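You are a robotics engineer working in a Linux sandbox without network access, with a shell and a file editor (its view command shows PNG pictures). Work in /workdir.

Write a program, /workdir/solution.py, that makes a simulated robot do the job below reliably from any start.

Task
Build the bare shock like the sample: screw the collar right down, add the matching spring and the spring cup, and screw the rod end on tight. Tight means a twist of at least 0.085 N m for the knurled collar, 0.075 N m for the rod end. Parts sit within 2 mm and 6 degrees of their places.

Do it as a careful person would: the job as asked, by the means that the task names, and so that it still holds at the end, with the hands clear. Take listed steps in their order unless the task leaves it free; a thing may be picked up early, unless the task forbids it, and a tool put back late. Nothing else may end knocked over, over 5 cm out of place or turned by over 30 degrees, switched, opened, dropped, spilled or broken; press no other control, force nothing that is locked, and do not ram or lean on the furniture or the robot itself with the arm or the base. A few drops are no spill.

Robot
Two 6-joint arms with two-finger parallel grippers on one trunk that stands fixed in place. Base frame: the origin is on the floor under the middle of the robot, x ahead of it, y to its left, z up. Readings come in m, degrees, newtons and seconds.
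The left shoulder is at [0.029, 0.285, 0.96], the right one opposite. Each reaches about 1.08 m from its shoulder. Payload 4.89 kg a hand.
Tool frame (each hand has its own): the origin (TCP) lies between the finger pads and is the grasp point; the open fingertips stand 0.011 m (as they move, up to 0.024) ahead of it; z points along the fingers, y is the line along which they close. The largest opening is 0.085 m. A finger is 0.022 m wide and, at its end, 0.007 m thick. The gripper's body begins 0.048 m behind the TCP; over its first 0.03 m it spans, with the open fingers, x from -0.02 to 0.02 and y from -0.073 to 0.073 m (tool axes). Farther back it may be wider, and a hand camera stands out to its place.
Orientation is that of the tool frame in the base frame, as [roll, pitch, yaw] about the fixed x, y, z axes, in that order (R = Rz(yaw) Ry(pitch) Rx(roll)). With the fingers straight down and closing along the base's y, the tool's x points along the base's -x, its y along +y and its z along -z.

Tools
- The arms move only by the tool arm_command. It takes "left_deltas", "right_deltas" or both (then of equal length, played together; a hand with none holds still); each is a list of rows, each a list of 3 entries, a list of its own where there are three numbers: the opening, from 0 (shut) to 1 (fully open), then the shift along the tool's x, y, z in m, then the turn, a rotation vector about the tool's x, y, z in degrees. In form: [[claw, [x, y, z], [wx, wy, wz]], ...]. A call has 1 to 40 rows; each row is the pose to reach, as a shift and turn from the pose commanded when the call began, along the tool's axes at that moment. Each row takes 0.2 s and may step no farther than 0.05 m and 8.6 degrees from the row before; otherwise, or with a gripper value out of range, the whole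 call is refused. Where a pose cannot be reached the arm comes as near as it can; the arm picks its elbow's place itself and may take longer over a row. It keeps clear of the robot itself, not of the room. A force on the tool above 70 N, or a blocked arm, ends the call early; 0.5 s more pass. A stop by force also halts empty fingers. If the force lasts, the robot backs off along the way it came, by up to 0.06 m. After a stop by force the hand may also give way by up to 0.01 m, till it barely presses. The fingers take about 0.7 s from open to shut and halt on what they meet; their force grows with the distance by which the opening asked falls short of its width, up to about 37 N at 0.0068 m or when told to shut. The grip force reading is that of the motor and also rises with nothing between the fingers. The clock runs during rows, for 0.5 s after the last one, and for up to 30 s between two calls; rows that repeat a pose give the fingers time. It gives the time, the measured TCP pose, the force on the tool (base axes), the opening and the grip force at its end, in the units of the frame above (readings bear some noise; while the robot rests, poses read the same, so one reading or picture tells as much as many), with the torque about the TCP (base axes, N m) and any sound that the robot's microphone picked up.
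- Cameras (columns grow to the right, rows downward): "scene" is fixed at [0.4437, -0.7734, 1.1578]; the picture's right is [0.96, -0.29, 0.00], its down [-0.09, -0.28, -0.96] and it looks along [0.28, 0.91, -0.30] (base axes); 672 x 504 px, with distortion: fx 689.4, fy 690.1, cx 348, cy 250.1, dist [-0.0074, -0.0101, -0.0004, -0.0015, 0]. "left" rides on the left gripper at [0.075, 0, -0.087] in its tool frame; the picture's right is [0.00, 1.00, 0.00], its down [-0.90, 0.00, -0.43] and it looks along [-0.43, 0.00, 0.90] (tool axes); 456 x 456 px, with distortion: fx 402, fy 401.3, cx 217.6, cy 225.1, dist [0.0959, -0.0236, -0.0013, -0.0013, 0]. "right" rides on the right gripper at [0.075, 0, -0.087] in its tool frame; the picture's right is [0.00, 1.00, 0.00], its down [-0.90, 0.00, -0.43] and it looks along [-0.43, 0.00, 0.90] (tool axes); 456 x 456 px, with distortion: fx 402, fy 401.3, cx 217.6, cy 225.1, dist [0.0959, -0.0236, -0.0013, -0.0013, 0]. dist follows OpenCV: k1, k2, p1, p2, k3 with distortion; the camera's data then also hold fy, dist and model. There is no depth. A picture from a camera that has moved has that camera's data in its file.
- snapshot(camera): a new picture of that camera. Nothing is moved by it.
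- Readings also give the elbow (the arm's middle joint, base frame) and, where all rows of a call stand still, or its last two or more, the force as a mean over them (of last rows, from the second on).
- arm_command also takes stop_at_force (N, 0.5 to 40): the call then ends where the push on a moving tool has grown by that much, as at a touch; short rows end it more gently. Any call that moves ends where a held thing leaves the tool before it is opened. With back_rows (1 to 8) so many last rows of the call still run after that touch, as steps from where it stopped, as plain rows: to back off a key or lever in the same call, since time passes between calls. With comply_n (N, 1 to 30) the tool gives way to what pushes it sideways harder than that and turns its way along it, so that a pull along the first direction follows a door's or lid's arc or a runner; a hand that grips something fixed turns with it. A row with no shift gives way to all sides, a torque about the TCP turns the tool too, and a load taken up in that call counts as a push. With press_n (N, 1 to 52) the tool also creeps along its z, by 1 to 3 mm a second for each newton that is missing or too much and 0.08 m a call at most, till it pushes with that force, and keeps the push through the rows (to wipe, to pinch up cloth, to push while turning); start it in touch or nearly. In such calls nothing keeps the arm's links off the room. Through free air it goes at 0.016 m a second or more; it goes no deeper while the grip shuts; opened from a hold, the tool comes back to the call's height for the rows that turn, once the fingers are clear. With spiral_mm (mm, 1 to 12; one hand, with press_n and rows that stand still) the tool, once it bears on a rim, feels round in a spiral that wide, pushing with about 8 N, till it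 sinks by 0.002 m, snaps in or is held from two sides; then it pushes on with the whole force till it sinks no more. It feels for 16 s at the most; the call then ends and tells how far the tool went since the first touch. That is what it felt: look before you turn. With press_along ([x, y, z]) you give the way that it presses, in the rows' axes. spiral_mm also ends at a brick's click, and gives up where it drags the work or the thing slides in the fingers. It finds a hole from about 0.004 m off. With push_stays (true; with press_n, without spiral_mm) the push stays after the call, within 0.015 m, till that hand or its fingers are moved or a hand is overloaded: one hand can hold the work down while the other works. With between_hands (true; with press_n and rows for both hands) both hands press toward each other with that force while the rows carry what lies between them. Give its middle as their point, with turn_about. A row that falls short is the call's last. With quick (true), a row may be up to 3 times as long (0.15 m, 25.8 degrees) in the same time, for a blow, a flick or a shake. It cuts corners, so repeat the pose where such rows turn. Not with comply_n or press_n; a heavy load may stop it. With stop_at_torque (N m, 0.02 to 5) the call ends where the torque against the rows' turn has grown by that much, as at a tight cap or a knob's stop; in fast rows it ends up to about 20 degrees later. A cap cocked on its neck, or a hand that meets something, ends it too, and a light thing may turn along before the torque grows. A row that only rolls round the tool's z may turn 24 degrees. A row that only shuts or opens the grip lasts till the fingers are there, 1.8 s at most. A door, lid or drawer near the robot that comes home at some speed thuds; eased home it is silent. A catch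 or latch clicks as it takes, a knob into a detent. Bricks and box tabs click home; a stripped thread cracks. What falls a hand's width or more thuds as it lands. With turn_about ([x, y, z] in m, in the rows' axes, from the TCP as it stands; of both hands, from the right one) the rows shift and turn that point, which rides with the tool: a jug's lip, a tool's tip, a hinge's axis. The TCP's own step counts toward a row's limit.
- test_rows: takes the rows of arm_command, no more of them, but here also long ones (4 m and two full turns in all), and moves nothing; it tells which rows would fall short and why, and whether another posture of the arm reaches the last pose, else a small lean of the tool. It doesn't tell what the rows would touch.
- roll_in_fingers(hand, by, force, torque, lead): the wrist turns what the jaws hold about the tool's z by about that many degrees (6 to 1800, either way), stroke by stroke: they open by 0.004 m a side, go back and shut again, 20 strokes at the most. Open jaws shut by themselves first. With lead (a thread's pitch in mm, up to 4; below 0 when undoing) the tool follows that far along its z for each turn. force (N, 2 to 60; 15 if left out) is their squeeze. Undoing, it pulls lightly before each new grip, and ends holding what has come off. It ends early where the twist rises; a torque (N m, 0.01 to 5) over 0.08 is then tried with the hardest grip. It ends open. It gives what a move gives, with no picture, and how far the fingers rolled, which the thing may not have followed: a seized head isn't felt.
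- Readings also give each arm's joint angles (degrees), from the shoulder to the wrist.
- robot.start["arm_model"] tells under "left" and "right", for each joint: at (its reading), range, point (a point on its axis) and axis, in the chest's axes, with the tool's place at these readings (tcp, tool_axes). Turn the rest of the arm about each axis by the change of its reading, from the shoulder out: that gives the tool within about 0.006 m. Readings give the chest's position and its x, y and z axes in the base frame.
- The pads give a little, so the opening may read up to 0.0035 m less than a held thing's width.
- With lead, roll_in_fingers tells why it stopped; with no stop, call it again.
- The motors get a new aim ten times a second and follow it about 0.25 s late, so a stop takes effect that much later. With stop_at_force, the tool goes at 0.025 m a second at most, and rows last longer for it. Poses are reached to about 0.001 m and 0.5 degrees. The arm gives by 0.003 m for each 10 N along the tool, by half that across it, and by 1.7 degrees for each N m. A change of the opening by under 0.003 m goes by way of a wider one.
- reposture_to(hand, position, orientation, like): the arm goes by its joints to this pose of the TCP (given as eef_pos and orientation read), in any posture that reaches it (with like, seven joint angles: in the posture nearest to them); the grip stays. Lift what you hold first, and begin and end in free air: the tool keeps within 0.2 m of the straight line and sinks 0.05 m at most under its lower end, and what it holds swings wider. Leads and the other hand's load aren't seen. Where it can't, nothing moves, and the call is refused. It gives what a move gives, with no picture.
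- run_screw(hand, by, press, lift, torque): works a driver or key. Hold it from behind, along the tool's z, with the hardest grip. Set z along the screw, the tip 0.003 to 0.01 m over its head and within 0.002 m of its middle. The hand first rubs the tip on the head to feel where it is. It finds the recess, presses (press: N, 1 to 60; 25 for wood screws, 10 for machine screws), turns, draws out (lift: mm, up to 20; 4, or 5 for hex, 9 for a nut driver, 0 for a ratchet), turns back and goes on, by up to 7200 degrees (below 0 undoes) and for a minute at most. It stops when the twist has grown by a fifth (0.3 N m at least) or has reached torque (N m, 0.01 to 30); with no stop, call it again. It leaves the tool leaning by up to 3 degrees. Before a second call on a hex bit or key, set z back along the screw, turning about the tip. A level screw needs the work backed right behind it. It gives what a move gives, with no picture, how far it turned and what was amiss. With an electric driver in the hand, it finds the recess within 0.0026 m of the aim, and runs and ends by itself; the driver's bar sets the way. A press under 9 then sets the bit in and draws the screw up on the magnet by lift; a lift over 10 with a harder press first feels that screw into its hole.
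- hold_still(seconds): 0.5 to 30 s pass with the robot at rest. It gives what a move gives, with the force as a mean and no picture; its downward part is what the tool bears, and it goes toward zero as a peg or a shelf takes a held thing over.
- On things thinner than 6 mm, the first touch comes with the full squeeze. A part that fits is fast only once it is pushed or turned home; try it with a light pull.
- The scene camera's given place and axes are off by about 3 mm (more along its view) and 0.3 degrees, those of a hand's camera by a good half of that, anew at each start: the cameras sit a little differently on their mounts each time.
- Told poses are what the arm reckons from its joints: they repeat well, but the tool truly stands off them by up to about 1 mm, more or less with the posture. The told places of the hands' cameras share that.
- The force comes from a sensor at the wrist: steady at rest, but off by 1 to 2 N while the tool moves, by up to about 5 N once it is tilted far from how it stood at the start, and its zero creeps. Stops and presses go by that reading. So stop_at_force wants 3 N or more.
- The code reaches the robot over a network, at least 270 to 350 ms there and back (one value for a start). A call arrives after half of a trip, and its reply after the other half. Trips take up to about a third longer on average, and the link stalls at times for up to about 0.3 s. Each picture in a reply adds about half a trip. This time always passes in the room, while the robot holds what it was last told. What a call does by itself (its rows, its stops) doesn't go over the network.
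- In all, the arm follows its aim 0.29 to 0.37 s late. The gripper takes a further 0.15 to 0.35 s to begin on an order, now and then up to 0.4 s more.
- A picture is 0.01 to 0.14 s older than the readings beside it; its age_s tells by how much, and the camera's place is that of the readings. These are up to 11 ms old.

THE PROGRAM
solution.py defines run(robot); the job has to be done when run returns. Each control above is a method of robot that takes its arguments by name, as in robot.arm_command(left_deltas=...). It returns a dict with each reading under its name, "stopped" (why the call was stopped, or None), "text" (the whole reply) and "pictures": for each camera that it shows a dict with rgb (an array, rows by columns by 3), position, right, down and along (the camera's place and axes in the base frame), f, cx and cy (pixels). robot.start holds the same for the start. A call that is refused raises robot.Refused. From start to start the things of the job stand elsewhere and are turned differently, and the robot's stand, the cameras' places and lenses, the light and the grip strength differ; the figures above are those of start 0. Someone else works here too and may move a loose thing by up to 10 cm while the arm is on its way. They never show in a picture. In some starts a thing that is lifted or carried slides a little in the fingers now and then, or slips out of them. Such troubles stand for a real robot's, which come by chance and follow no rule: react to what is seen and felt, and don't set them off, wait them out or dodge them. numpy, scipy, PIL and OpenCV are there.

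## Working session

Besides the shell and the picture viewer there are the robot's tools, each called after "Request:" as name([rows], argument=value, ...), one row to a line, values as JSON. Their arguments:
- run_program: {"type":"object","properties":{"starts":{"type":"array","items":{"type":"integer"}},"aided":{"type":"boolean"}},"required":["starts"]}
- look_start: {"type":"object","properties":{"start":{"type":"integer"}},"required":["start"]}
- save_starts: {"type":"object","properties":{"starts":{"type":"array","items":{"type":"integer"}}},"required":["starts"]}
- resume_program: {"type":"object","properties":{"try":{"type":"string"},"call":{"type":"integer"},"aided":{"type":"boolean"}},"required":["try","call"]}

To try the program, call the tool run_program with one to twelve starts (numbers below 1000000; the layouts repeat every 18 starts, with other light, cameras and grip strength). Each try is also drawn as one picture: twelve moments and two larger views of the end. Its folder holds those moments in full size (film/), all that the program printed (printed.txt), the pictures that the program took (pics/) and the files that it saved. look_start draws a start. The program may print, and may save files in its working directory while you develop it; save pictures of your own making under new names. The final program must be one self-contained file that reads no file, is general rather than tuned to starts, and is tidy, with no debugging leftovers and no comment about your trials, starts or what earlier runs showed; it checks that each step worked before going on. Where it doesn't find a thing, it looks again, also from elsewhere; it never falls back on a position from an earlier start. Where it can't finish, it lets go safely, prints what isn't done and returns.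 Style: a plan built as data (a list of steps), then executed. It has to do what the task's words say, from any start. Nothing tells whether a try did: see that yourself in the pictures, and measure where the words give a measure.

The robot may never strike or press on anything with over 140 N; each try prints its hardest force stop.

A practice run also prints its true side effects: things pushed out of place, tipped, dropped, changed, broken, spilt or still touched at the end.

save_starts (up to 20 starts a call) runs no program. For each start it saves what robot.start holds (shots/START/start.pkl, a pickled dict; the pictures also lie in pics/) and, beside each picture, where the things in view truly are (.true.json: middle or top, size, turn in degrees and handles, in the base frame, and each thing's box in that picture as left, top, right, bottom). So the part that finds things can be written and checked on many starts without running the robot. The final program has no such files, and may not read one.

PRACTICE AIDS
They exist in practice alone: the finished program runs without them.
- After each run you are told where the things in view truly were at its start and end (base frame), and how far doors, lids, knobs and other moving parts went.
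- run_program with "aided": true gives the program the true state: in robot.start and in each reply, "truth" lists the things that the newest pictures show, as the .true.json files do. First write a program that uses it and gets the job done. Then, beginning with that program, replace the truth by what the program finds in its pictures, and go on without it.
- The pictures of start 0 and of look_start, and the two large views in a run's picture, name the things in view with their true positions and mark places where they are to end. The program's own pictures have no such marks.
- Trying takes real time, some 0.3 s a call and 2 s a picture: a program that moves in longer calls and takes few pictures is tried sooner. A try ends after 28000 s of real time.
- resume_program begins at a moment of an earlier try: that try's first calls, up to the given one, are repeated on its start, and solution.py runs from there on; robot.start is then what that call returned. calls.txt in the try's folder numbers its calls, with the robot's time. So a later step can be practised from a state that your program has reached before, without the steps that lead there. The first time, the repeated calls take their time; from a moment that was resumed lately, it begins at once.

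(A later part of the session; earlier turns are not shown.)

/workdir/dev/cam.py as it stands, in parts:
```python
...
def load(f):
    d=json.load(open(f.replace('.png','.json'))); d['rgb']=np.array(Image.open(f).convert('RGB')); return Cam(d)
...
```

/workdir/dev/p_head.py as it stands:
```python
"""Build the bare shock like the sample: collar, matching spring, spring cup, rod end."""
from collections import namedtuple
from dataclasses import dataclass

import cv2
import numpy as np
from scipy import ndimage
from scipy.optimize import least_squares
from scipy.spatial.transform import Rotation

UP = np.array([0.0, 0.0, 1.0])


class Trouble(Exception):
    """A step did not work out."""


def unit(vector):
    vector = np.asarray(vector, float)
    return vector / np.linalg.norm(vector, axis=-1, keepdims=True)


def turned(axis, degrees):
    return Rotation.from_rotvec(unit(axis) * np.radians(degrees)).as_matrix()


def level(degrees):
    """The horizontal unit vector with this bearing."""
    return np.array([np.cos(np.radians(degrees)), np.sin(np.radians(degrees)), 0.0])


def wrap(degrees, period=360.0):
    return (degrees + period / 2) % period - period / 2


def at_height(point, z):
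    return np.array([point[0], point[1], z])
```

Request:
run_program(starts=[20,21,23,24,27,29,31,33], aided=true)

```text
start 20: the program ran to its end; ended at 92 s after 43 calls; force stops 0; side effects: none; picture: runs/009_start20/film.png
truly, at the start (base frame, m): blue coil spring middle [0.804, 0.09, 0.756], turned 35.0 degrees; spring cup middle [0.769, 0.003, 0.745], turned -84.0 degrees; knurled collar middle [0.894, -0.047, 0.744], turned 153.0 degrees; rod end middle [0.807, -0.011, 0.752], turned 110.0 degrees; left front truck wheel middle [0.754, -0.356, 0.793], turned to 0.0 degrees (shut 0.0, open 360.0); left tow shackle middle [0.822, -0.26, 0.827], turned to 0.0 degrees (shut 0.0, open 100.0); yellow coil spring middle [0.787, 0.158, 0.756], turned -20.0 degrees; left steering knuckle middle [0.78, -0.353, 0.795], turned to 0.0 degrees (shut -14.0, open 14.0); right tow shackle middle [0.878, -0.26, 0.827], turned to 0.0 degrees (shut 0.0, open 100.0); sample shock middle [0.876, 0.205, 0.794], turned -90.0 degrees; sandpaper sheet middle [0.833, -0.196, 0.741], its own corners [[0.856, -0.144, 0.74], [0.777, -0.187, 0.74], [0.81, -0.248, 0.74], [0.889, -0.206, 0.74]], 100% lying open
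truly, at the end (base frame, m): blue coil spring middle [0.804, 0.09, 0.756], turned 35.0 degrees; spring cup middle [0.768, 0.003, 0.745], turned -85.0 degrees; knurled collar middle [0.894, -0.047, 0.744], turned 153.0 degrees; rod end middle [0.808, -0.012, 0.752], turned 111.0 degrees; shock stand middle [0.876, 0.07, 0.785], turned -90.0 degrees; yellow coil spring middle [0.787, 0.158, 0.756], turned -20.0 degrees; temperature dial middle [0.912, -0.202, 0.816], turned to 0.0 degrees (shut 0.0, open 240.0); iron cord middle [0.984, -0.075, 0.748]; sandpaper sheet middle [0.833, -0.196, 0.741], its own corners [[0.856, -0.144, 0.74], [0.777, -0.187, 0.74], [0.81, -0.248, 0.74], [0.889, -0.206, 0.74]], 100% lying open; soldering station middle [1.017, -0.2, 0.794], turned -90.0 degrees; left tow shackle middle [0.822, -0.26, 0.827], turned to 0.0 degrees (shut 0.0, open 100.0); sample shock middle [0.876, 0.205, 0.794], turned -90.0 degrees; right tow shackle middle [0.878, -0.26, 0.827], turned to 0.0 degrees (shut 0.0, open 100.0); soldering iron middle [1.102, -0.015, 0.788], turned -90.0 degrees; left front truck wheel middle [0.754, -0.356, 0.793], turned to 0.0 degrees (shut 0.0, open 360.0); iron stand middle [1.09, -0.015, 0.767], turned -90.0 degrees
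truly, parts that move: left front truck wheel turns from 0 (shut) to 360 (open) degrees: 0 at the start, 0 to 0 on the way, 0 at the end; left tow shackle turns from 0 (shut) to 100 (open) degrees: 0 at the start, 0 to 0 on the way, 0 at the end; left steering knuckle turns from -14 (shut) to 14 (open) degrees: 0 at the start, 0 to 0 on the way, 0 at the end; right tow shackle turns from 0 (shut) to 100 (open) degrees: 0 at the start, 0 to 0 on the way, 0 at the end; transmitter power switch turns from -12 (shut) to 12 (open) degrees: -12 at the start, -12 to -12 on the way, -12 at the end; throttle lever slides from -22 (shut) to 22 (open) mm: -0 at the start, -0 to -0 on the way, -0 at the end; steering wheel turns from -35 (shut) to 35 (open) degrees: -0 at the start, -0 to -0 on the way, -0 at the end; soldering station switch turns from -12 (shut) to 12 (open) degrees: -12 at the start, -12 to -12 on the way, -12 at the end

start 21: the program ran to its end; ended at 76 s after 41 calls; force stops 0; side effects: none; picture: runs/009_start21/film.png
truly, at the start (base frame, m): blue coil spring middle [0.727, 0.11, 0.756], turned -9.0 degrees; spring cup middle [0.695, -0.084, 0.745], turned 21.0 degrees; knurled collar middle [0.798, -0.146, 0.744], turned -117.0 degrees; rod end middle [0.702, -0.048, 0.752], turned 5.0 degrees; yellow coil spring middle [0.737, 0.058, 0.756], turned -20.0 degrees; left tow shackle middle [0.772, -0.36, 0.827], turned to 0.0 degrees (shut 0.0, open 100.0); left front truck wheel middle [0.704, -0.456, 0.793], turned to 0.0 degrees (shut 0.0, open 360.0); sample shock middle [0.826, 0.105, 0.794], turned -90.0 degrees; right tow shackle middle [0.828, -0.36, 0.827], turned to 0.0 degrees (shut 0.0, open 100.0);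 sandpaper sheet middle [0.783, -0.296, 0.741], its own corners [[0.806, -0.244, 0.74], [0.727, -0.287, 0.74], [0.76, -0.348, 0.74], [0.839, -0.306, 0.74]], 100% lying open; temperature dial middle [0.862, -0.302, 0.816], turned to 0.0 degrees (shut 0.0, open 240.0); soldering station switch middle [0.844, -0.254, 0.762], turned to -12.0 degrees (shut -12.0, open 12.0)
truly, at the end (base frame, m): blue coil spring middle [0.727, 0.11, 0.756], turned -9.0 degrees; spring cup middle [0.75, -0.08, 0.745], turned 20.0 degrees; knurled collar middle [0.798, -0.146, 0.744], turned -117.0 degrees; rod end middle [0.686, -0.07, 0.745], turned -174.0 degrees; yellow coil spring middle [0.737, 0.058, 0.756], turned -20.0 degrees; shock stand middle [0.826, -0.03, 0.785], turned -90.0 degrees; sample shock middle [0.826, 0.105, 0.794], turned -90.0 degrees; sandpaper sheet middle [0.783, -0.296, 0.741], its own corners [[0.806, -0.244, 0.74], [0.727, -0.287, 0.74], [0.76, -0.348, 0.74], [0.839, -0.306, 0.74]], 100% lying open; iron cord middle [0.934, -0.175, 0.748]; soldering station middle [0.967, -0.3, 0.794], turned -90.0 degrees; left tow shackle middle [0.772, -0.36, 0.827], turned to 0.0 degrees (shut 0.0, open 100.0); radio transmitter middle [1.007, 0.036, 0.788], turned -86.0 degrees; left front truck wheel middle [0.704, -0.456, 0.793], turned to 0.0 degrees (shut 0.0, open 360.0)
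truly, parts that move: left tow shackle turns from 0 (shut) to 100 (open) degrees: 0 at the start, 0 to 0 on the way, 0 at the end; left front truck wheel turns from 0 (shut) to 360 (open) degrees: 0 at the start, 0 to 0 on the way, 0 at the end; right tow shackle turns from 0 (shut) to 100 (open) degrees: 0 at the start, 0 to 0 on the way, 0 at the end; temperature dial turns from 0 (shut) to 240 (open) degrees: 0 at the start, 0 to 0 on the way, 0 at the end; soldering station switch turns from -12 (shut) to 12 (open) degrees: -12 at the start, -12 to -12 on the way, -12 at the end; transmitter power switch turns from -12 (shut) to 12 (open) degrees: -12 at the start, -12 to -12 on the way, -12 at the end; steering wheel turns from -35 (shut) to 35 (open) degrees: -0 at the start, -0 to -0 on the way, -0 at the end; throttle lever slides from -22 (shut) to 22 (open) mm: -0 at the start, -0 to -0 on the way, -0 at the end

start 23: the program ran to its end; ended at 85 s after 41 calls; force stops 0; side effects: none; picture: runs/009_start23/film.png
truly, at the start (base frame, m): blue coil spring middle [0.741, -0.037, 0.756], turned 150.0 degrees; spring cup middle [0.796, 0.049, 0.745], turned 41.0 degrees; knurled collar middle [0.821, -0.099, 0.744], turned -103.0 degrees; rod end middle [0.89, -0.095, 0.752], turned 134.0 degrees; left tow shackle middle [0.822, -0.31, 0.827], turned to 0.0 degrees (shut 0.0, open 100.0); left front truck wheel middle [0.754, -0.406, 0.793], turned to 0.0 degrees (shut 0.0, open 360.0); yellow coil spring middle [0.787, 0.108, 0.756], turned -20.0 degrees; right tow shackle middle [0.878, -0.31, 0.827], turned to 0.0 degrees (shut 0.0, open 100.0); tie rod middle [0.838, -0.374, 0.806], slid to 0.0 (shut -0.008, open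 0.008); sandpaper sheet middle [0.833, -0.246, 0.741], its own corners [[0.856, -0.194, 0.74], [0.777, -0.237, 0.74], [0.81, -0.298, 0.74], [0.889, -0.256, 0.74]], 100% lying open
truly, at the end (base frame, m): blue coil spring middle [0.741, -0.037, 0.756], turned 150.0 degrees; spring cup middle [0.796, 0.049, 0.745], turned 41.0 degrees; knurled collar middle [0.821, -0.099, 0.744], turned -103.0 degrees; rod end middle [0.89, -0.096, 0.752], turned 134.0 degrees; soldering station switch middle [0.894, -0.204, 0.762], turned to -12.0 degrees (shut -12.0, open 12.0); temperature dial middle [0.912, -0.252, 0.816], turned to 0.0 degrees (shut 0.0, open 240.0); iron cord middle [0.984, -0.125, 0.748]; soldering station middle [1.017, -0.25, 0.794], turned -90.0 degrees; shock stand middle [0.876, 0.02, 0.785], turned -90.0 degrees; soldering iron middle [1.102, -0.065, 0.788], turned -90.0 degrees; sandpaper sheet middle [0.833, -0.246, 0.741], its own corners [[0.856, -0.194, 0.74], [0.777, -0.237, 0.74], [0.81, -0.298, 0.74], [0.889, -0.256, 0.74]], 100% lying open; right tow shackle middle [0.878, -0.31, 0.827], turned to 0.0 degrees (shut 0.0, open 100.0); steering wheel middle [1.046, 0.045, 0.789], turned to -0.0 degrees (shut -35.0, open 35.0); left tow shackle middle [0.822, -0.31, 0.827], turned to 0.0 degrees (shut 0.0, open 100.0); small screw middle [0.864, -0.281, 0.742], turned 10.0 degrees; iron stand middle [1.09, -0.065, 0.767], turned -90.0 degrees
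truly, parts that move: left tow shackle turns from 0 (shut) to 100 (open) degrees: 0 at the start, 0 to 0 on the way, 0 at the end; left front truck wheel turns from 0 (shut) to 360 (open) degrees: 0 at the start, 0 to 0 on the way, 0 at the end; right tow shackle turns from 0 (shut) to 100 (open) degrees: 0 at the start, 0 to 0 on the way, 0 at the end; tie rod slides from -8 (shut) to 8 (open) mm: 0 at the start, 0 to 0 on the way, 0 at the end; throttle lever slides from -22 (shut) to 22 (open) mm: -0 at the start, -0 to -0 on the way, -0 at the end; transmitter power switch turns from -12 (shut) to 12 (open) degrees: -12 at the start, -12 to -12 on the way, -12 at the end; steering wheel turns from -35 (shut) to 35 (open) degrees: -0 at the start, -0 to -0 on the way, -0 at the end; temperature dial turns from 0 (shut) to 240 (open) degrees: 0 at the start, 0 to 0 on the way, 0 at the end

start 24: the program ran to its end; ended at 75 s after 39 calls; force stops 0; side effects: none; picture: runs/009_start24/film.png
truly, at the start (base frame, m): blue coil spring middle [0.79, 0.072, 0.756], turned 161.0 degrees; spring cup middle [0.851, 0.015, 0.745], turned -106.0 degrees; knurled collar middle [0.824, -0.04, 0.744], turned -161.0 degrees; rod end middle [0.813, 0.0, 0.752], turned 116.0 degrees; left tow shackle middle [0.872, -0.36, 0.827], turned to 0.0 degrees (shut 0.0, open 100.0); left front truck wheel middle [0.804, -0.456, 0.793], turned to 0.0 degrees (shut 0.0, open 360.0); right tow shackle middle [0.928, -0.36, 0.827], turned to 0.0 degrees (shut 0.0, open 100.0); sandpaper sheet middle [0.883, -0.296, 0.741], its own corners [[0.906, -0.244, 0.74], [0.827, -0.287, 0.74], [0.86, -0.348, 0.74], [0.939, -0.306, 0.74]], 100% lying open;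 temperature dial middle [0.962, -0.302, 0.816], turned to 0.0 degrees (shut 0.0, open 240.0); soldering station switch middle [0.944, -0.254, 0.762], turned to -12.0 degrees (shut -12.0, open 12.0); yellow coil spring middle [0.837, 0.058, 0.756], turned -20.0 degrees; model truck middle [0.9, -0.61, 0.834], turned -90.0 degrees; truck body shell middle [0.9, -0.633, 0.892], turned -90.0 degrees
truly, at the end (base frame, m): blue coil spring middle [0.79, 0.072, 0.756], turned 161.0 degrees; spring cup middle [0.846, -0.013, 0.745], turned -106.0 degrees; knurled collar middle [0.824, -0.04, 0.744], turned -161.0 degrees; rod end middle [0.814, 0.0, 0.752], turned 115.0 degrees; yellow coil spring middle [0.837, 0.058, 0.756], turned -20.0 degrees; shock stand middle [0.926, -0.03, 0.785], turned -90.0 degrees; sample shock middle [0.926, 0.105, 0.794], turned -90.0 degrees; soldering station switch middle [0.944, -0.254, 0.762], turned to -12.0 degrees (shut -12.0, open 12.0); iron cord middle [1.034, -0.175, 0.748]; sandpaper sheet middle [0.883, -0.296, 0.741], its own corners [[0.906, -0.244, 0.74], [0.827, -0.287, 0.74], [0.86, -0.348, 0.74], [0.939, -0.306, 0.74]], 100% lying open; soldering iron middle [1.152, -0.115, 0.788], turned -90.0 degrees; soldering station middle [1.067, -0.3, 0.794], turned -90.0 degrees; left tow shackle middle [0.872, -0.36, 0.827], turned to 0.0 degrees (shut 0.0, open 100.0); left front truck wheel middle [0.804, -0.456, 0.793], turned to 0.0 degrees (shut 0.0, open 360.0); iron stand middle [1.14, -0.115, 0.767], turned -90.0 degrees
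truly, parts that move: left tow shackle turns from 0 (shut) to 100 (open) degrees: 0 at the start, 0 to 0 on the way, 0 at the end; left front truck wheel turns from 0 (shut) to 360 (open) degrees: 0 at the start, 0 to 0 on the way, 0 at the end; right tow shackle turns from 0 (shut) to 100 (open) degrees: 0 at the start, 0 to 0 on the way, 0 at the end; temperature dial turns from 0 (shut) to 240 (open) degrees: 0 at the start, 0 to 0 on the way, 0 at the end; soldering station switch turns from -12 (shut) to 12 (open) degrees: -12 at the start, -12 to -12 on the way, -12 at the end; throttle lever slides from -22 (shut) to 22 (open) mm: -0 at the start, -0 to -0 on the way, -0 at the end; transmitter power switch turns from -12 (shut) to 12 (open) degrees: -12 at the start, -12 to -12 on the way, -12 at the end; steering wheel turns from -35 (shut) to 35 (open) degrees: -0 at the start, -0 to -0 on the way, -0 at the end

start 27: the program ran to its end; ended at 105 s after 45 calls; force stops 0; side effects: none; picture: runs/009_start27/film.png
truly, at the start (base frame, m): blue coil spring middle [0.737, 0.139, 0.756], turned -100.0 degrees; spring cup middle [0.765, 0.011, 0.745], turned -35.0 degrees; knurled collar middle [0.92, -0.078, 0.744], turned -56.0 degrees; rod end middle [0.872, -0.098, 0.752], turned 16.0 degrees; left tow shackle middle [0.822, -0.31, 0.827], turned to 0.0 degrees (shut 0.0, open 100.0); left front truck wheel middle [0.754, -0.406, 0.793], turned to 0.0 degrees (shut 0.0, open 360.0); left steering knuckle middle [0.78, -0.403, 0.795], turned to 0.0 degrees (shut -14.0, open 14.0); tie rod middle [0.838, -0.374, 0.806], slid to 0.0 (shut -0.008, open 0.008); right tow shackle middle [0.878, -0.31, 0.827], turned to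 0.0 degrees (shut 0.0, open 100.0); temperature dial middle [0.912, -0.252, 0.816], turned to 0.0 degrees (shut 0.0, open 240.0); sandpaper sheet middle [0.833, -0.246, 0.741], its own corners [[0.856, -0.194, 0.74], [0.777, -0.237, 0.74], [0.81, -0.298, 0.74], [0.889, -0.256, 0.74]], 100% lying open; model truck middle [0.85, -0.56, 0.834], turned -90.0 degrees; right steering knuckle middle [0.92, -0.403, 0.795], turned to 0.0 degrees (shut -14.0, open 14.0); truck body shell middle [0.85, -0.583, 0.892], turned -90.0 degrees; soldering station switch middle [0.894, -0.204, 0.762], turned to -12.0 degrees (shut -12.0, open 12.0); right front truck wheel middle [0.946, -0.406, 0.793], turned to 0.0 degrees (shut 0.0, open 360.0)
truly, at the end (base frame, m): blue coil spring middle [0.737, 0.139, 0.756], turned -100.0 degrees; spring cup middle [0.765, 0.011, 0.745], turned -35.0 degrees; knurled collar middle [0.92, -0.078, 0.744], turned -56.0 degrees; rod end middle [0.873, -0.098, 0.752], turned 16.0 degrees; soldering station switch middle [0.894, -0.204, 0.762], turned to -12.0 degrees (shut -12.0, open 12.0); temperature dial middle [0.912, -0.252, 0.816], turned to 0.0 degrees (shut 0.0, open 240.0); shock stand middle [0.876, 0.02, 0.785], turned -90.0 degrees; soldering station middle [1.017, -0.25, 0.794], turned -90.0 degrees; iron cord middle [0.984, -0.125, 0.748]; sandpaper sheet middle [0.833, -0.246, 0.741], its own corners [[0.856, -0.194, 0.74], [0.777, -0.237, 0.74], [0.81, -0.298, 0.74], [0.889, -0.256, 0.74]], 100% lying open; right tow shackle middle [0.878, -0.31, 0.827], turned to 0.0 degrees (shut 0.0, open 100.0); left tow shackle middle [0.822, -0.31, 0.827], turned to 0.0 degrees (shut 0.0, open 100.0); soldering iron middle [1.102, -0.065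, 0.788], turned -90.0 degrees; steering wheel middle [1.046, 0.045, 0.789], turned to -0.0 degrees (shut -35.0, open 35.0); yellow coil spring middle [0.787, 0.108, 0.756], turned -20.0 degrees; iron stand middle [1.09, -0.065, 0.767], turned -90.0 degrees
truly, parts that move: left tow shackle turns from 0 (shut) to 100 (open) degrees: 0 at the start, 0 to 0 on the way, 0 at the end; left front truck wheel turns from 0 (shut) to 360 (open) degrees: 0 at the start, 0 to 0 on the way, 0 at the end; left steering knuckle turns from -14 (shut) to 14 (open) degrees: 0 at the start, 0 to 0 on the way, 0 at the end; tie rod slides from -8 (shut) to 8 (open) mm: 0 at the start, 0 to 0 on the way, 0 at the end; right tow shackle turns from 0 (shut) to 100 (open) degrees: 0 at the start, 0 to 0 on the way, 0 at the end; temperature dial turns from 0 (shut) to 240 (open) degrees: 0 at the start, 0 to 0 on the way, 0 at the end; right steering knuckle turns from -14 (shut) to 14 (open) degrees: 0 at the start, 0 to 0 on the way, 0 at the end; soldering station switch turns from -12 (shut) to 12 (open) degrees: -12 at the start, -12 to -12 on the way, -12 at the end

start 29: the program ran to its end; ended at 79 s after 41 calls; force stops 0; side effects: none; picture: runs/009_start29/film.png
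truly, at the start (base frame, m): blue coil spring middle [0.766, -0.105, 0.756], turned -70.0 degrees; spring cup middle [0.772, 0.102, 0.745], turned 22.0 degrees; knurled collar middle [0.774, -0.057, 0.744], turned -146.0 degrees; rod end middle [0.815, -0.079, 0.752], turned -127.0 degrees; left tow shackle middle [0.822, -0.36, 0.827], turned to 0.0 degrees (shut 0.0, open 100.0); left front truck wheel middle [0.754, -0.456, 0.793], turned to 0.0 degrees (shut 0.0, open 360.0); left steering knuckle middle [0.78, -0.453, 0.795], turned to 0.0 degrees (shut -14.0, open 14.0); right tow shackle middle [0.878, -0.36, 0.827], turned to 0.0 degrees (shut 0.0, open 100.0); tie rod middle [0.838, -0.424, 0.806], slid to 0.0 (shut -0.008, open 0.008); yellow coil spring middle [0.787, 0.058, 0.756], turned -20.0 degrees; temperature dial middle [0.912, -0.302, 0.816], turned to 0.0 degrees (shut 0.0, open 240.0); sandpaper sheet middle [0.833, -0.296, 0.741], its own corners [[0.856, -0.244, 0.74], [0.777, -0.287, 0.74], [0.81, -0.348, 0.74], [0.889, -0.306, 0.74]], 100% lying open; sample shock middle [0.876, 0.105, 0.794], turned -90.0 degrees; soldering station switch middle [0.894, -0.254, 0.762], turned to -12.0 degrees (shut -12.0, open 12.0)
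truly, at the end (base frame, m): blue coil spring middle [0.766, -0.105, 0.756], turned -70.0 degrees; spring cup middle [0.771, 0.102, 0.745], turned 22.0 degrees; knurled collar middle [0.774, -0.057, 0.744], turned -146.0 degrees; rod end middle [0.815, -0.08, 0.752], turned -127.0 degrees; shock stand middle [0.876, -0.03, 0.785], turned -90.0 degrees; yellow coil spring middle [0.787, 0.058, 0.756], turned -20.0 degrees; sample shock middle [0.876, 0.105, 0.794], turned -90.0 degrees; iron cord middle [0.984, -0.175, 0.748]; temperature dial middle [0.912, -0.302, 0.816], turned to 0.0 degrees (shut 0.0, open 240.0); steering wheel middle [1.046, -0.005, 0.789], turned to -0.0 degrees (shut -35.0, open 35.0); soldering station middle [1.017, -0.3, 0.794], turned -90.0 degrees; sandpaper sheet middle [0.833, -0.296, 0.741], its own corners [[0.856, -0.244, 0.74], [0.777, -0.287, 0.74], [0.81, -0.348, 0.74], [0.889, -0.306, 0.74]], 100% lying open; transmitter power switch middle [1.028, 0.042, 0.78], turned to -12.0 degrees (shut -12.0, open 12.0); soldering iron middle [1.102, -0.115, 0.788], turned -90.0 degrees; left tow shackle middle [0.822, -0.36, 0.827], turned to 0.0 degrees (shut 0.0, open 100.0); radio transmitter middle [1.057, 0.036, 0.788], turned -86.0 degrees
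truly, parts that move: left tow shackle turns from 0 (shut) to 100 (open) degrees: 0 at the start, 0 to 0 on the way, 0 at the end; left front truck wheel turns from 0 (shut) to 360 (open) degrees: 0 at the start, 0 to 0 on the way, 0 at the end; left steering knuckle turns from -14 (shut) to 14 (open) degrees: 0 at the start, 0 to 0 on the way, 0 at the end; right tow shackle turns from 0 (shut) to 100 (open) degrees: 0 at the start, 0 to 0 on the way, 0 at the end; tie rod slides from -8 (shut) to 8 (open) mm: 0 at the start, 0 to 0 on the way, 0 at the end; temperature dial turns from 0 (shut) to 240 (open) degrees: 0 at the start, 0 to 0 on the way, 0 at the end; soldering station switch turns from -12 (shut) to 12 (open) degrees: -12 at the start, -12 to -12 on the way, -12 at the end; throttle lever slides from -22 (shut) to 22 (open) mm: -0 at the start, -0 to -0 on the way, -0 at the end

start 31: the program ran to its end; ended at 65 s after 37 calls; force stops 0; side effects: none; picture: runs/009_start31/film.png
truly, at the start (base frame, m): blue coil spring middle [0.758, 0.002, 0.756], turned 123.0 degrees; spring cup middle [0.75, -0.066, 0.745], turned -138.0 degrees; knurled collar middle [0.859, -0.137, 0.744], turned -174.0 degrees; rod end middle [0.809, -0.109, 0.752], turned 71.0 degrees; left tow shackle middle [0.822, -0.36, 0.827], turned to 0.0 degrees (shut 0.0, open 100.0); left front truck wheel middle [0.754, -0.456, 0.793], turned to 0.0 degrees (shut 0.0, open 360.0); left steering knuckle middle [0.78, -0.453, 0.795], turned to 0.0 degrees (shut -14.0, open 14.0); yellow coil spring middle [0.787, 0.058, 0.756], turned -20.0 degrees; tie rod middle [0.838, -0.424, 0.806], slid to 0.0 (shut -0.008, open 0.008); right tow shackle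 middle [0.878, -0.36, 0.827], turned to 0.0 degrees (shut 0.0, open 100.0); sandpaper sheet middle [0.833, -0.296, 0.741], its own corners [[0.856, -0.244, 0.74], [0.777, -0.287, 0.74], [0.81, -0.348, 0.74], [0.889, -0.306, 0.74]], 100% lying open; temperature dial middle [0.912, -0.302, 0.816], turned to 0.0 degrees (shut 0.0, open 240.0); sample shock middle [0.876, 0.105, 0.794], turned -90.0 degrees
truly, at the end (base frame, m): blue coil spring middle [0.758, 0.002, 0.756], turned 123.0 degrees; spring cup middle [0.75, -0.066, 0.745], turned -138.0 degrees; knurled collar middle [0.859, -0.137, 0.744], turned -174.0 degrees; rod end middle [0.81, -0.109, 0.752], turned 71.0 degrees; shock stand middle [0.876, -0.03, 0.785], turned -90.0 degrees; soldering station switch middle [0.894, -0.254, 0.762], turned to -12.0 degrees (shut -12.0, open 12.0); yellow coil spring middle [0.787, 0.058, 0.756], turned -20.0 degrees; temperature dial middle [0.912, -0.302, 0.816], turned to 0.0 degrees (shut 0.0, open 240.0); iron cord middle [0.984, -0.175, 0.748]; sandpaper sheet middle [0.833, -0.296, 0.741], its own corners [[0.856, -0.244, 0.74], [0.777, -0.287, 0.74], [0.81, -0.348, 0.74], [0.889, -0.306, 0.74]], 100% lying open; soldering station middle [1.017, -0.3, 0.794], turned -90.0 degrees; sample shock middle [0.876, 0.105, 0.794], turned -90.0 degrees; right tow shackle middle [0.878, -0.36, 0.827], turned to 0.0 degrees (shut 0.0, open 100.0); steering wheel middle [1.046, -0.005, 0.789], turned to -0.0 degrees (shut -35.0, open 35.0); soldering iron middle [1.102, -0.115, 0.788], turned -90.0 degrees; transmitter power switch middle [1.028, 0.042, 0.78], turned to -12.0 degrees (shut -12.0, open 12.0)
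truly, parts that move: left tow shackle turns from 0 (shut) to 100 (open) degrees: 0 at the start, 0 to 0 on the way, 0 at the end; left front truck wheel turns from 0 (shut) to 360 (open) degrees: 0 at the start, 0 to 0 on the way, 0 at the end; left steering knuckle turns from -14 (shut) to 14 (open) degrees: 0 at the start, 0 to 0 on the way, 0 at the end; tie rod slides from -8 (shut) to 8 (open) mm: 0 at the start, 0 to 0 on the way, 0 at the end; right tow shackle turns from 0 (shut) to 100 (open) degrees: 0 at the start, 0 to 0 on the way, 0 at the end; temperature dial turns from 0 (shut) to 240 (open) degrees: 0 at the start, 0 to 0 on the way, 0 at the end; throttle lever slides from -22 (shut) to 22 (open) mm: -0 at the start, -0 to -0 on the way, -0 at the end; transmitter power switch turns from -12 (shut) to 12 (open) degrees: -12 at the start, -12 to -12 on the way, -12 at the end

start 33: the program ran to its end; ended at 72 s after 39 calls; force stops 0; side effects: none; picture: runs/009_start33/film.png
truly, at the start (base frame, m): blue coil spring middle [0.714, 0.075, 0.756], turned 1.0 degrees; spring cup middle [0.71, 0.024, 0.745], turned -22.0 degrees; knurled collar middle [0.791, -0.029, 0.744], turned -123.0 degrees; rod end middle [0.745, -0.018, 0.752], turned 75.0 degrees; left front truck wheel middle [0.704, -0.356, 0.793], turned to 0.0 degrees (shut 0.0, open 360.0); left tow shackle middle [0.772, -0.26, 0.827], turned to 0.0 degrees (shut 0.0, open 100.0); tie rod middle [0.788, -0.324, 0.806], slid to 0.0 (shut -0.008, open 0.008); right tow shackle middle [0.828, -0.26, 0.827], turned to 0.0 degrees (shut 0.0, open 100.0); model truck middle [0.8, -0.51, 0.834], turned -90.0 degrees; sandpaper sheet middle [0.783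, -0.196, 0.741], its own corners [[0.806, -0.144, 0.74], [0.727, -0.187, 0.74], [0.76, -0.248, 0.74], [0.839, -0.206, 0.74]], 100% lying open; temperature dial middle [0.862, -0.202, 0.816], turned to 0.0 degrees (shut 0.0, open 240.0); truck body shell middle [0.8, -0.533, 0.892], turned -90.0 degrees; right steering knuckle middle [0.87, -0.353, 0.795], turned to 0.0 degrees (shut -14.0, open 14.0); right front truck wheel middle [0.896, -0.356, 0.793], turned to 0.0 degrees (shut 0.0, open 360.0); soldering station switch middle [0.844, -0.154, 0.762], turned to -12.0 degrees (shut -12.0, open 12.0); yellow coil spring middle [0.737, 0.158, 0.756], turned -20.0 degrees
truly, at the end (base frame, m): blue coil spring middle [0.714, 0.075, 0.756], turned 1.0 degrees; spring cup middle [0.71, 0.024, 0.745], turned -21.0 degrees; knurled collar middle [0.791, -0.029, 0.744], turned -123.0 degrees; rod end middle [0.745, -0.018, 0.752], turned 75.0 degrees; shock stand middle [0.826, 0.07, 0.785], turned -90.0 degrees; soldering station switch middle [0.844, -0.154, 0.762], turned to -12.0 degrees (shut -12.0, open 12.0); yellow coil spring middle [0.737, 0.158, 0.756], turned -20.0 degrees; temperature dial middle [0.862, -0.202, 0.816], turned to 0.0 degrees (shut 0.0, open 240.0); sandpaper sheet middle [0.783, -0.196, 0.741], its own corners [[0.806, -0.144, 0.74], [0.727, -0.187, 0.74], [0.76, -0.248, 0.74], [0.839, -0.206, 0.74]], 100% lying open; iron cord middle [0.934, -0.075, 0.748]; soldering station middle [0.967, -0.2, 0.794], turned -90.0 degrees; left tow shackle middle [0.772, -0.26, 0.827], turned to 0.0 degrees (shut 0.0, open 100.0); right tow shackle middle [0.828, -0.26, 0.827], turned to 0.0 degrees (shut 0.0, open 100.0); sample shock middle [0.826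, 0.205, 0.794], turned -90.0 degrees; left front truck wheel middle [0.704, -0.356, 0.793], turned to 0.0 degrees (shut 0.0, open 360.0); steering wheel middle [0.996, 0.095, 0.789], turned to -0.0 degrees (shut -35.0, open 35.0)
truly, parts that move: left front truck wheel turns from 0 (shut) to 360 (open) degrees: 0 at the start, 0 to 0 on the way, 0 at the end; left tow shackle turns from 0 (shut) to 100 (open) degrees: 0 at the start, 0 to 0 on the way, 0 at the end; tie rod slides from -8 (shut) to 8 (open) mm: 0 at the start, 0 to 0 on the way, 0 at the end; right tow shackle turns from 0 (shut) to 100 (open) degrees: 0 at the start, 0 to 0 on the way, 0 at the end; temperature dial turns from 0 (shut) to 240 (open) degrees: 0 at the start, 0 to 0 on the way, 0 at the end; right steering knuckle turns from -14 (shut) to 14 (open) degrees: 0 at the start, 0 to 0 on the way, 0 at the end; right front truck wheel turns from 0 (shut) to 360 (open) degrees: 0 at the start, 0 to 0 on the way, 0 at the end; soldering station switch turns from -12 (shut) to 12 (open) degrees: -12 at the start, -12 to -12 on the way, -12 at the end
```

```bash
cd /workdir; ls runs; cat runs/0{09,1?}*/printed.txt
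```

```text
002_start17
003_start0
004_start0
005_start6
006_start0
007_start0
008_start0
009_start20
009_start21
009_start23
009_start24
009_start27
009_start29
009_start31
009_start33cat: 'runs/01?*/printed.txt': No such file or directory
```

```bash
cd /workdir
cat runs/009*/printed.txt; python3 - <<'E'
import pickle,numpy as np
from PIL import Image
for s in (21,24):
    L=pickle.load(open(f'runs/009_start{s}/log.pkl','rb'))
    print(s,[(l['tag'],l['truth'].get('spring cup',{}).get('centre'),l['truth'].get('rod end',{}).get('centre'),l['truth'].get('rod end',{}).get('tilt')) for l in L[5:]])
ims=[]
for s in (20,21,23,24,27,29,31,33):
    L=pickle.load(open(f'runs/009_start{s}/log.pkl','rb')); ims.append(L[1]['rgb'][60:400])
L=pickle.load(open(f'runs/009_start21/log.pkl','rb')); ims+= [l['rgb'][60:400] for l in L[-4:]]
Image.fromarray(np.vstack([np.hstack(ims[i:i+4]) for i in (0,4,8)])).save('/tmp/z.png')
E
```

```text
21 [('near knurled collar', [0.695, -0.084, 0.745], [0.702, -0.048, 0.752], 0), ('near blue coil spring', [0.695, -0.084, 0.745], [0.702, -0.048, 0.752], 0), ('near spring cup', [0.695, -0.084, 0.745], [0.702, -0.048, 0.752], 0), ('grip spring cup', [0.694, -0.083, 0.745], [0.702, -0.048, 0.752], 0), ('held spring cup', [0.694, -0.084, 0.765], [0.702, -0.048, 0.752], 0), ('near rod end', [0.695, -0.082, 0.745], [0.702, -0.048, 0.752], 0), ('grip rod end', [0.75, -0.08, 0.745], [0.702, -0.047, 0.752], 0), ('held rod end', [0.75, -0.08, 0.745], [0.686, -0.07, 0.745], 90)]
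24 [('near knurled collar', [0.851, 0.015, 0.745], [0.813, 0.0, 0.752], 0), ('near blue coil spring', [0.851, 0.015, 0.745], [0.813, 0.0, 0.752], 0), ('near spring cup', [0.851, 0.015, 0.745], [0.813, 0.0, 0.752], 0), ('grip spring cup', [0.851, 0.016, 0.745], [0.813, 0.0, 0.752], 0), ('held spring cup', [0.851, 0.016, 0.765], [0.813, 0.0, 0.752], 0), ('near rod end', [0.851, 0.016, 0.745], [0.813, 0.0, 0.752], 0), ('grip rod end', [0.846, -0.013, 0.745], [0.813, 0.0, 0.752], 0), ('held rod end', [0.846, -0.013, 0.745], [0.813, 0.0, 0.772], 0)]
```

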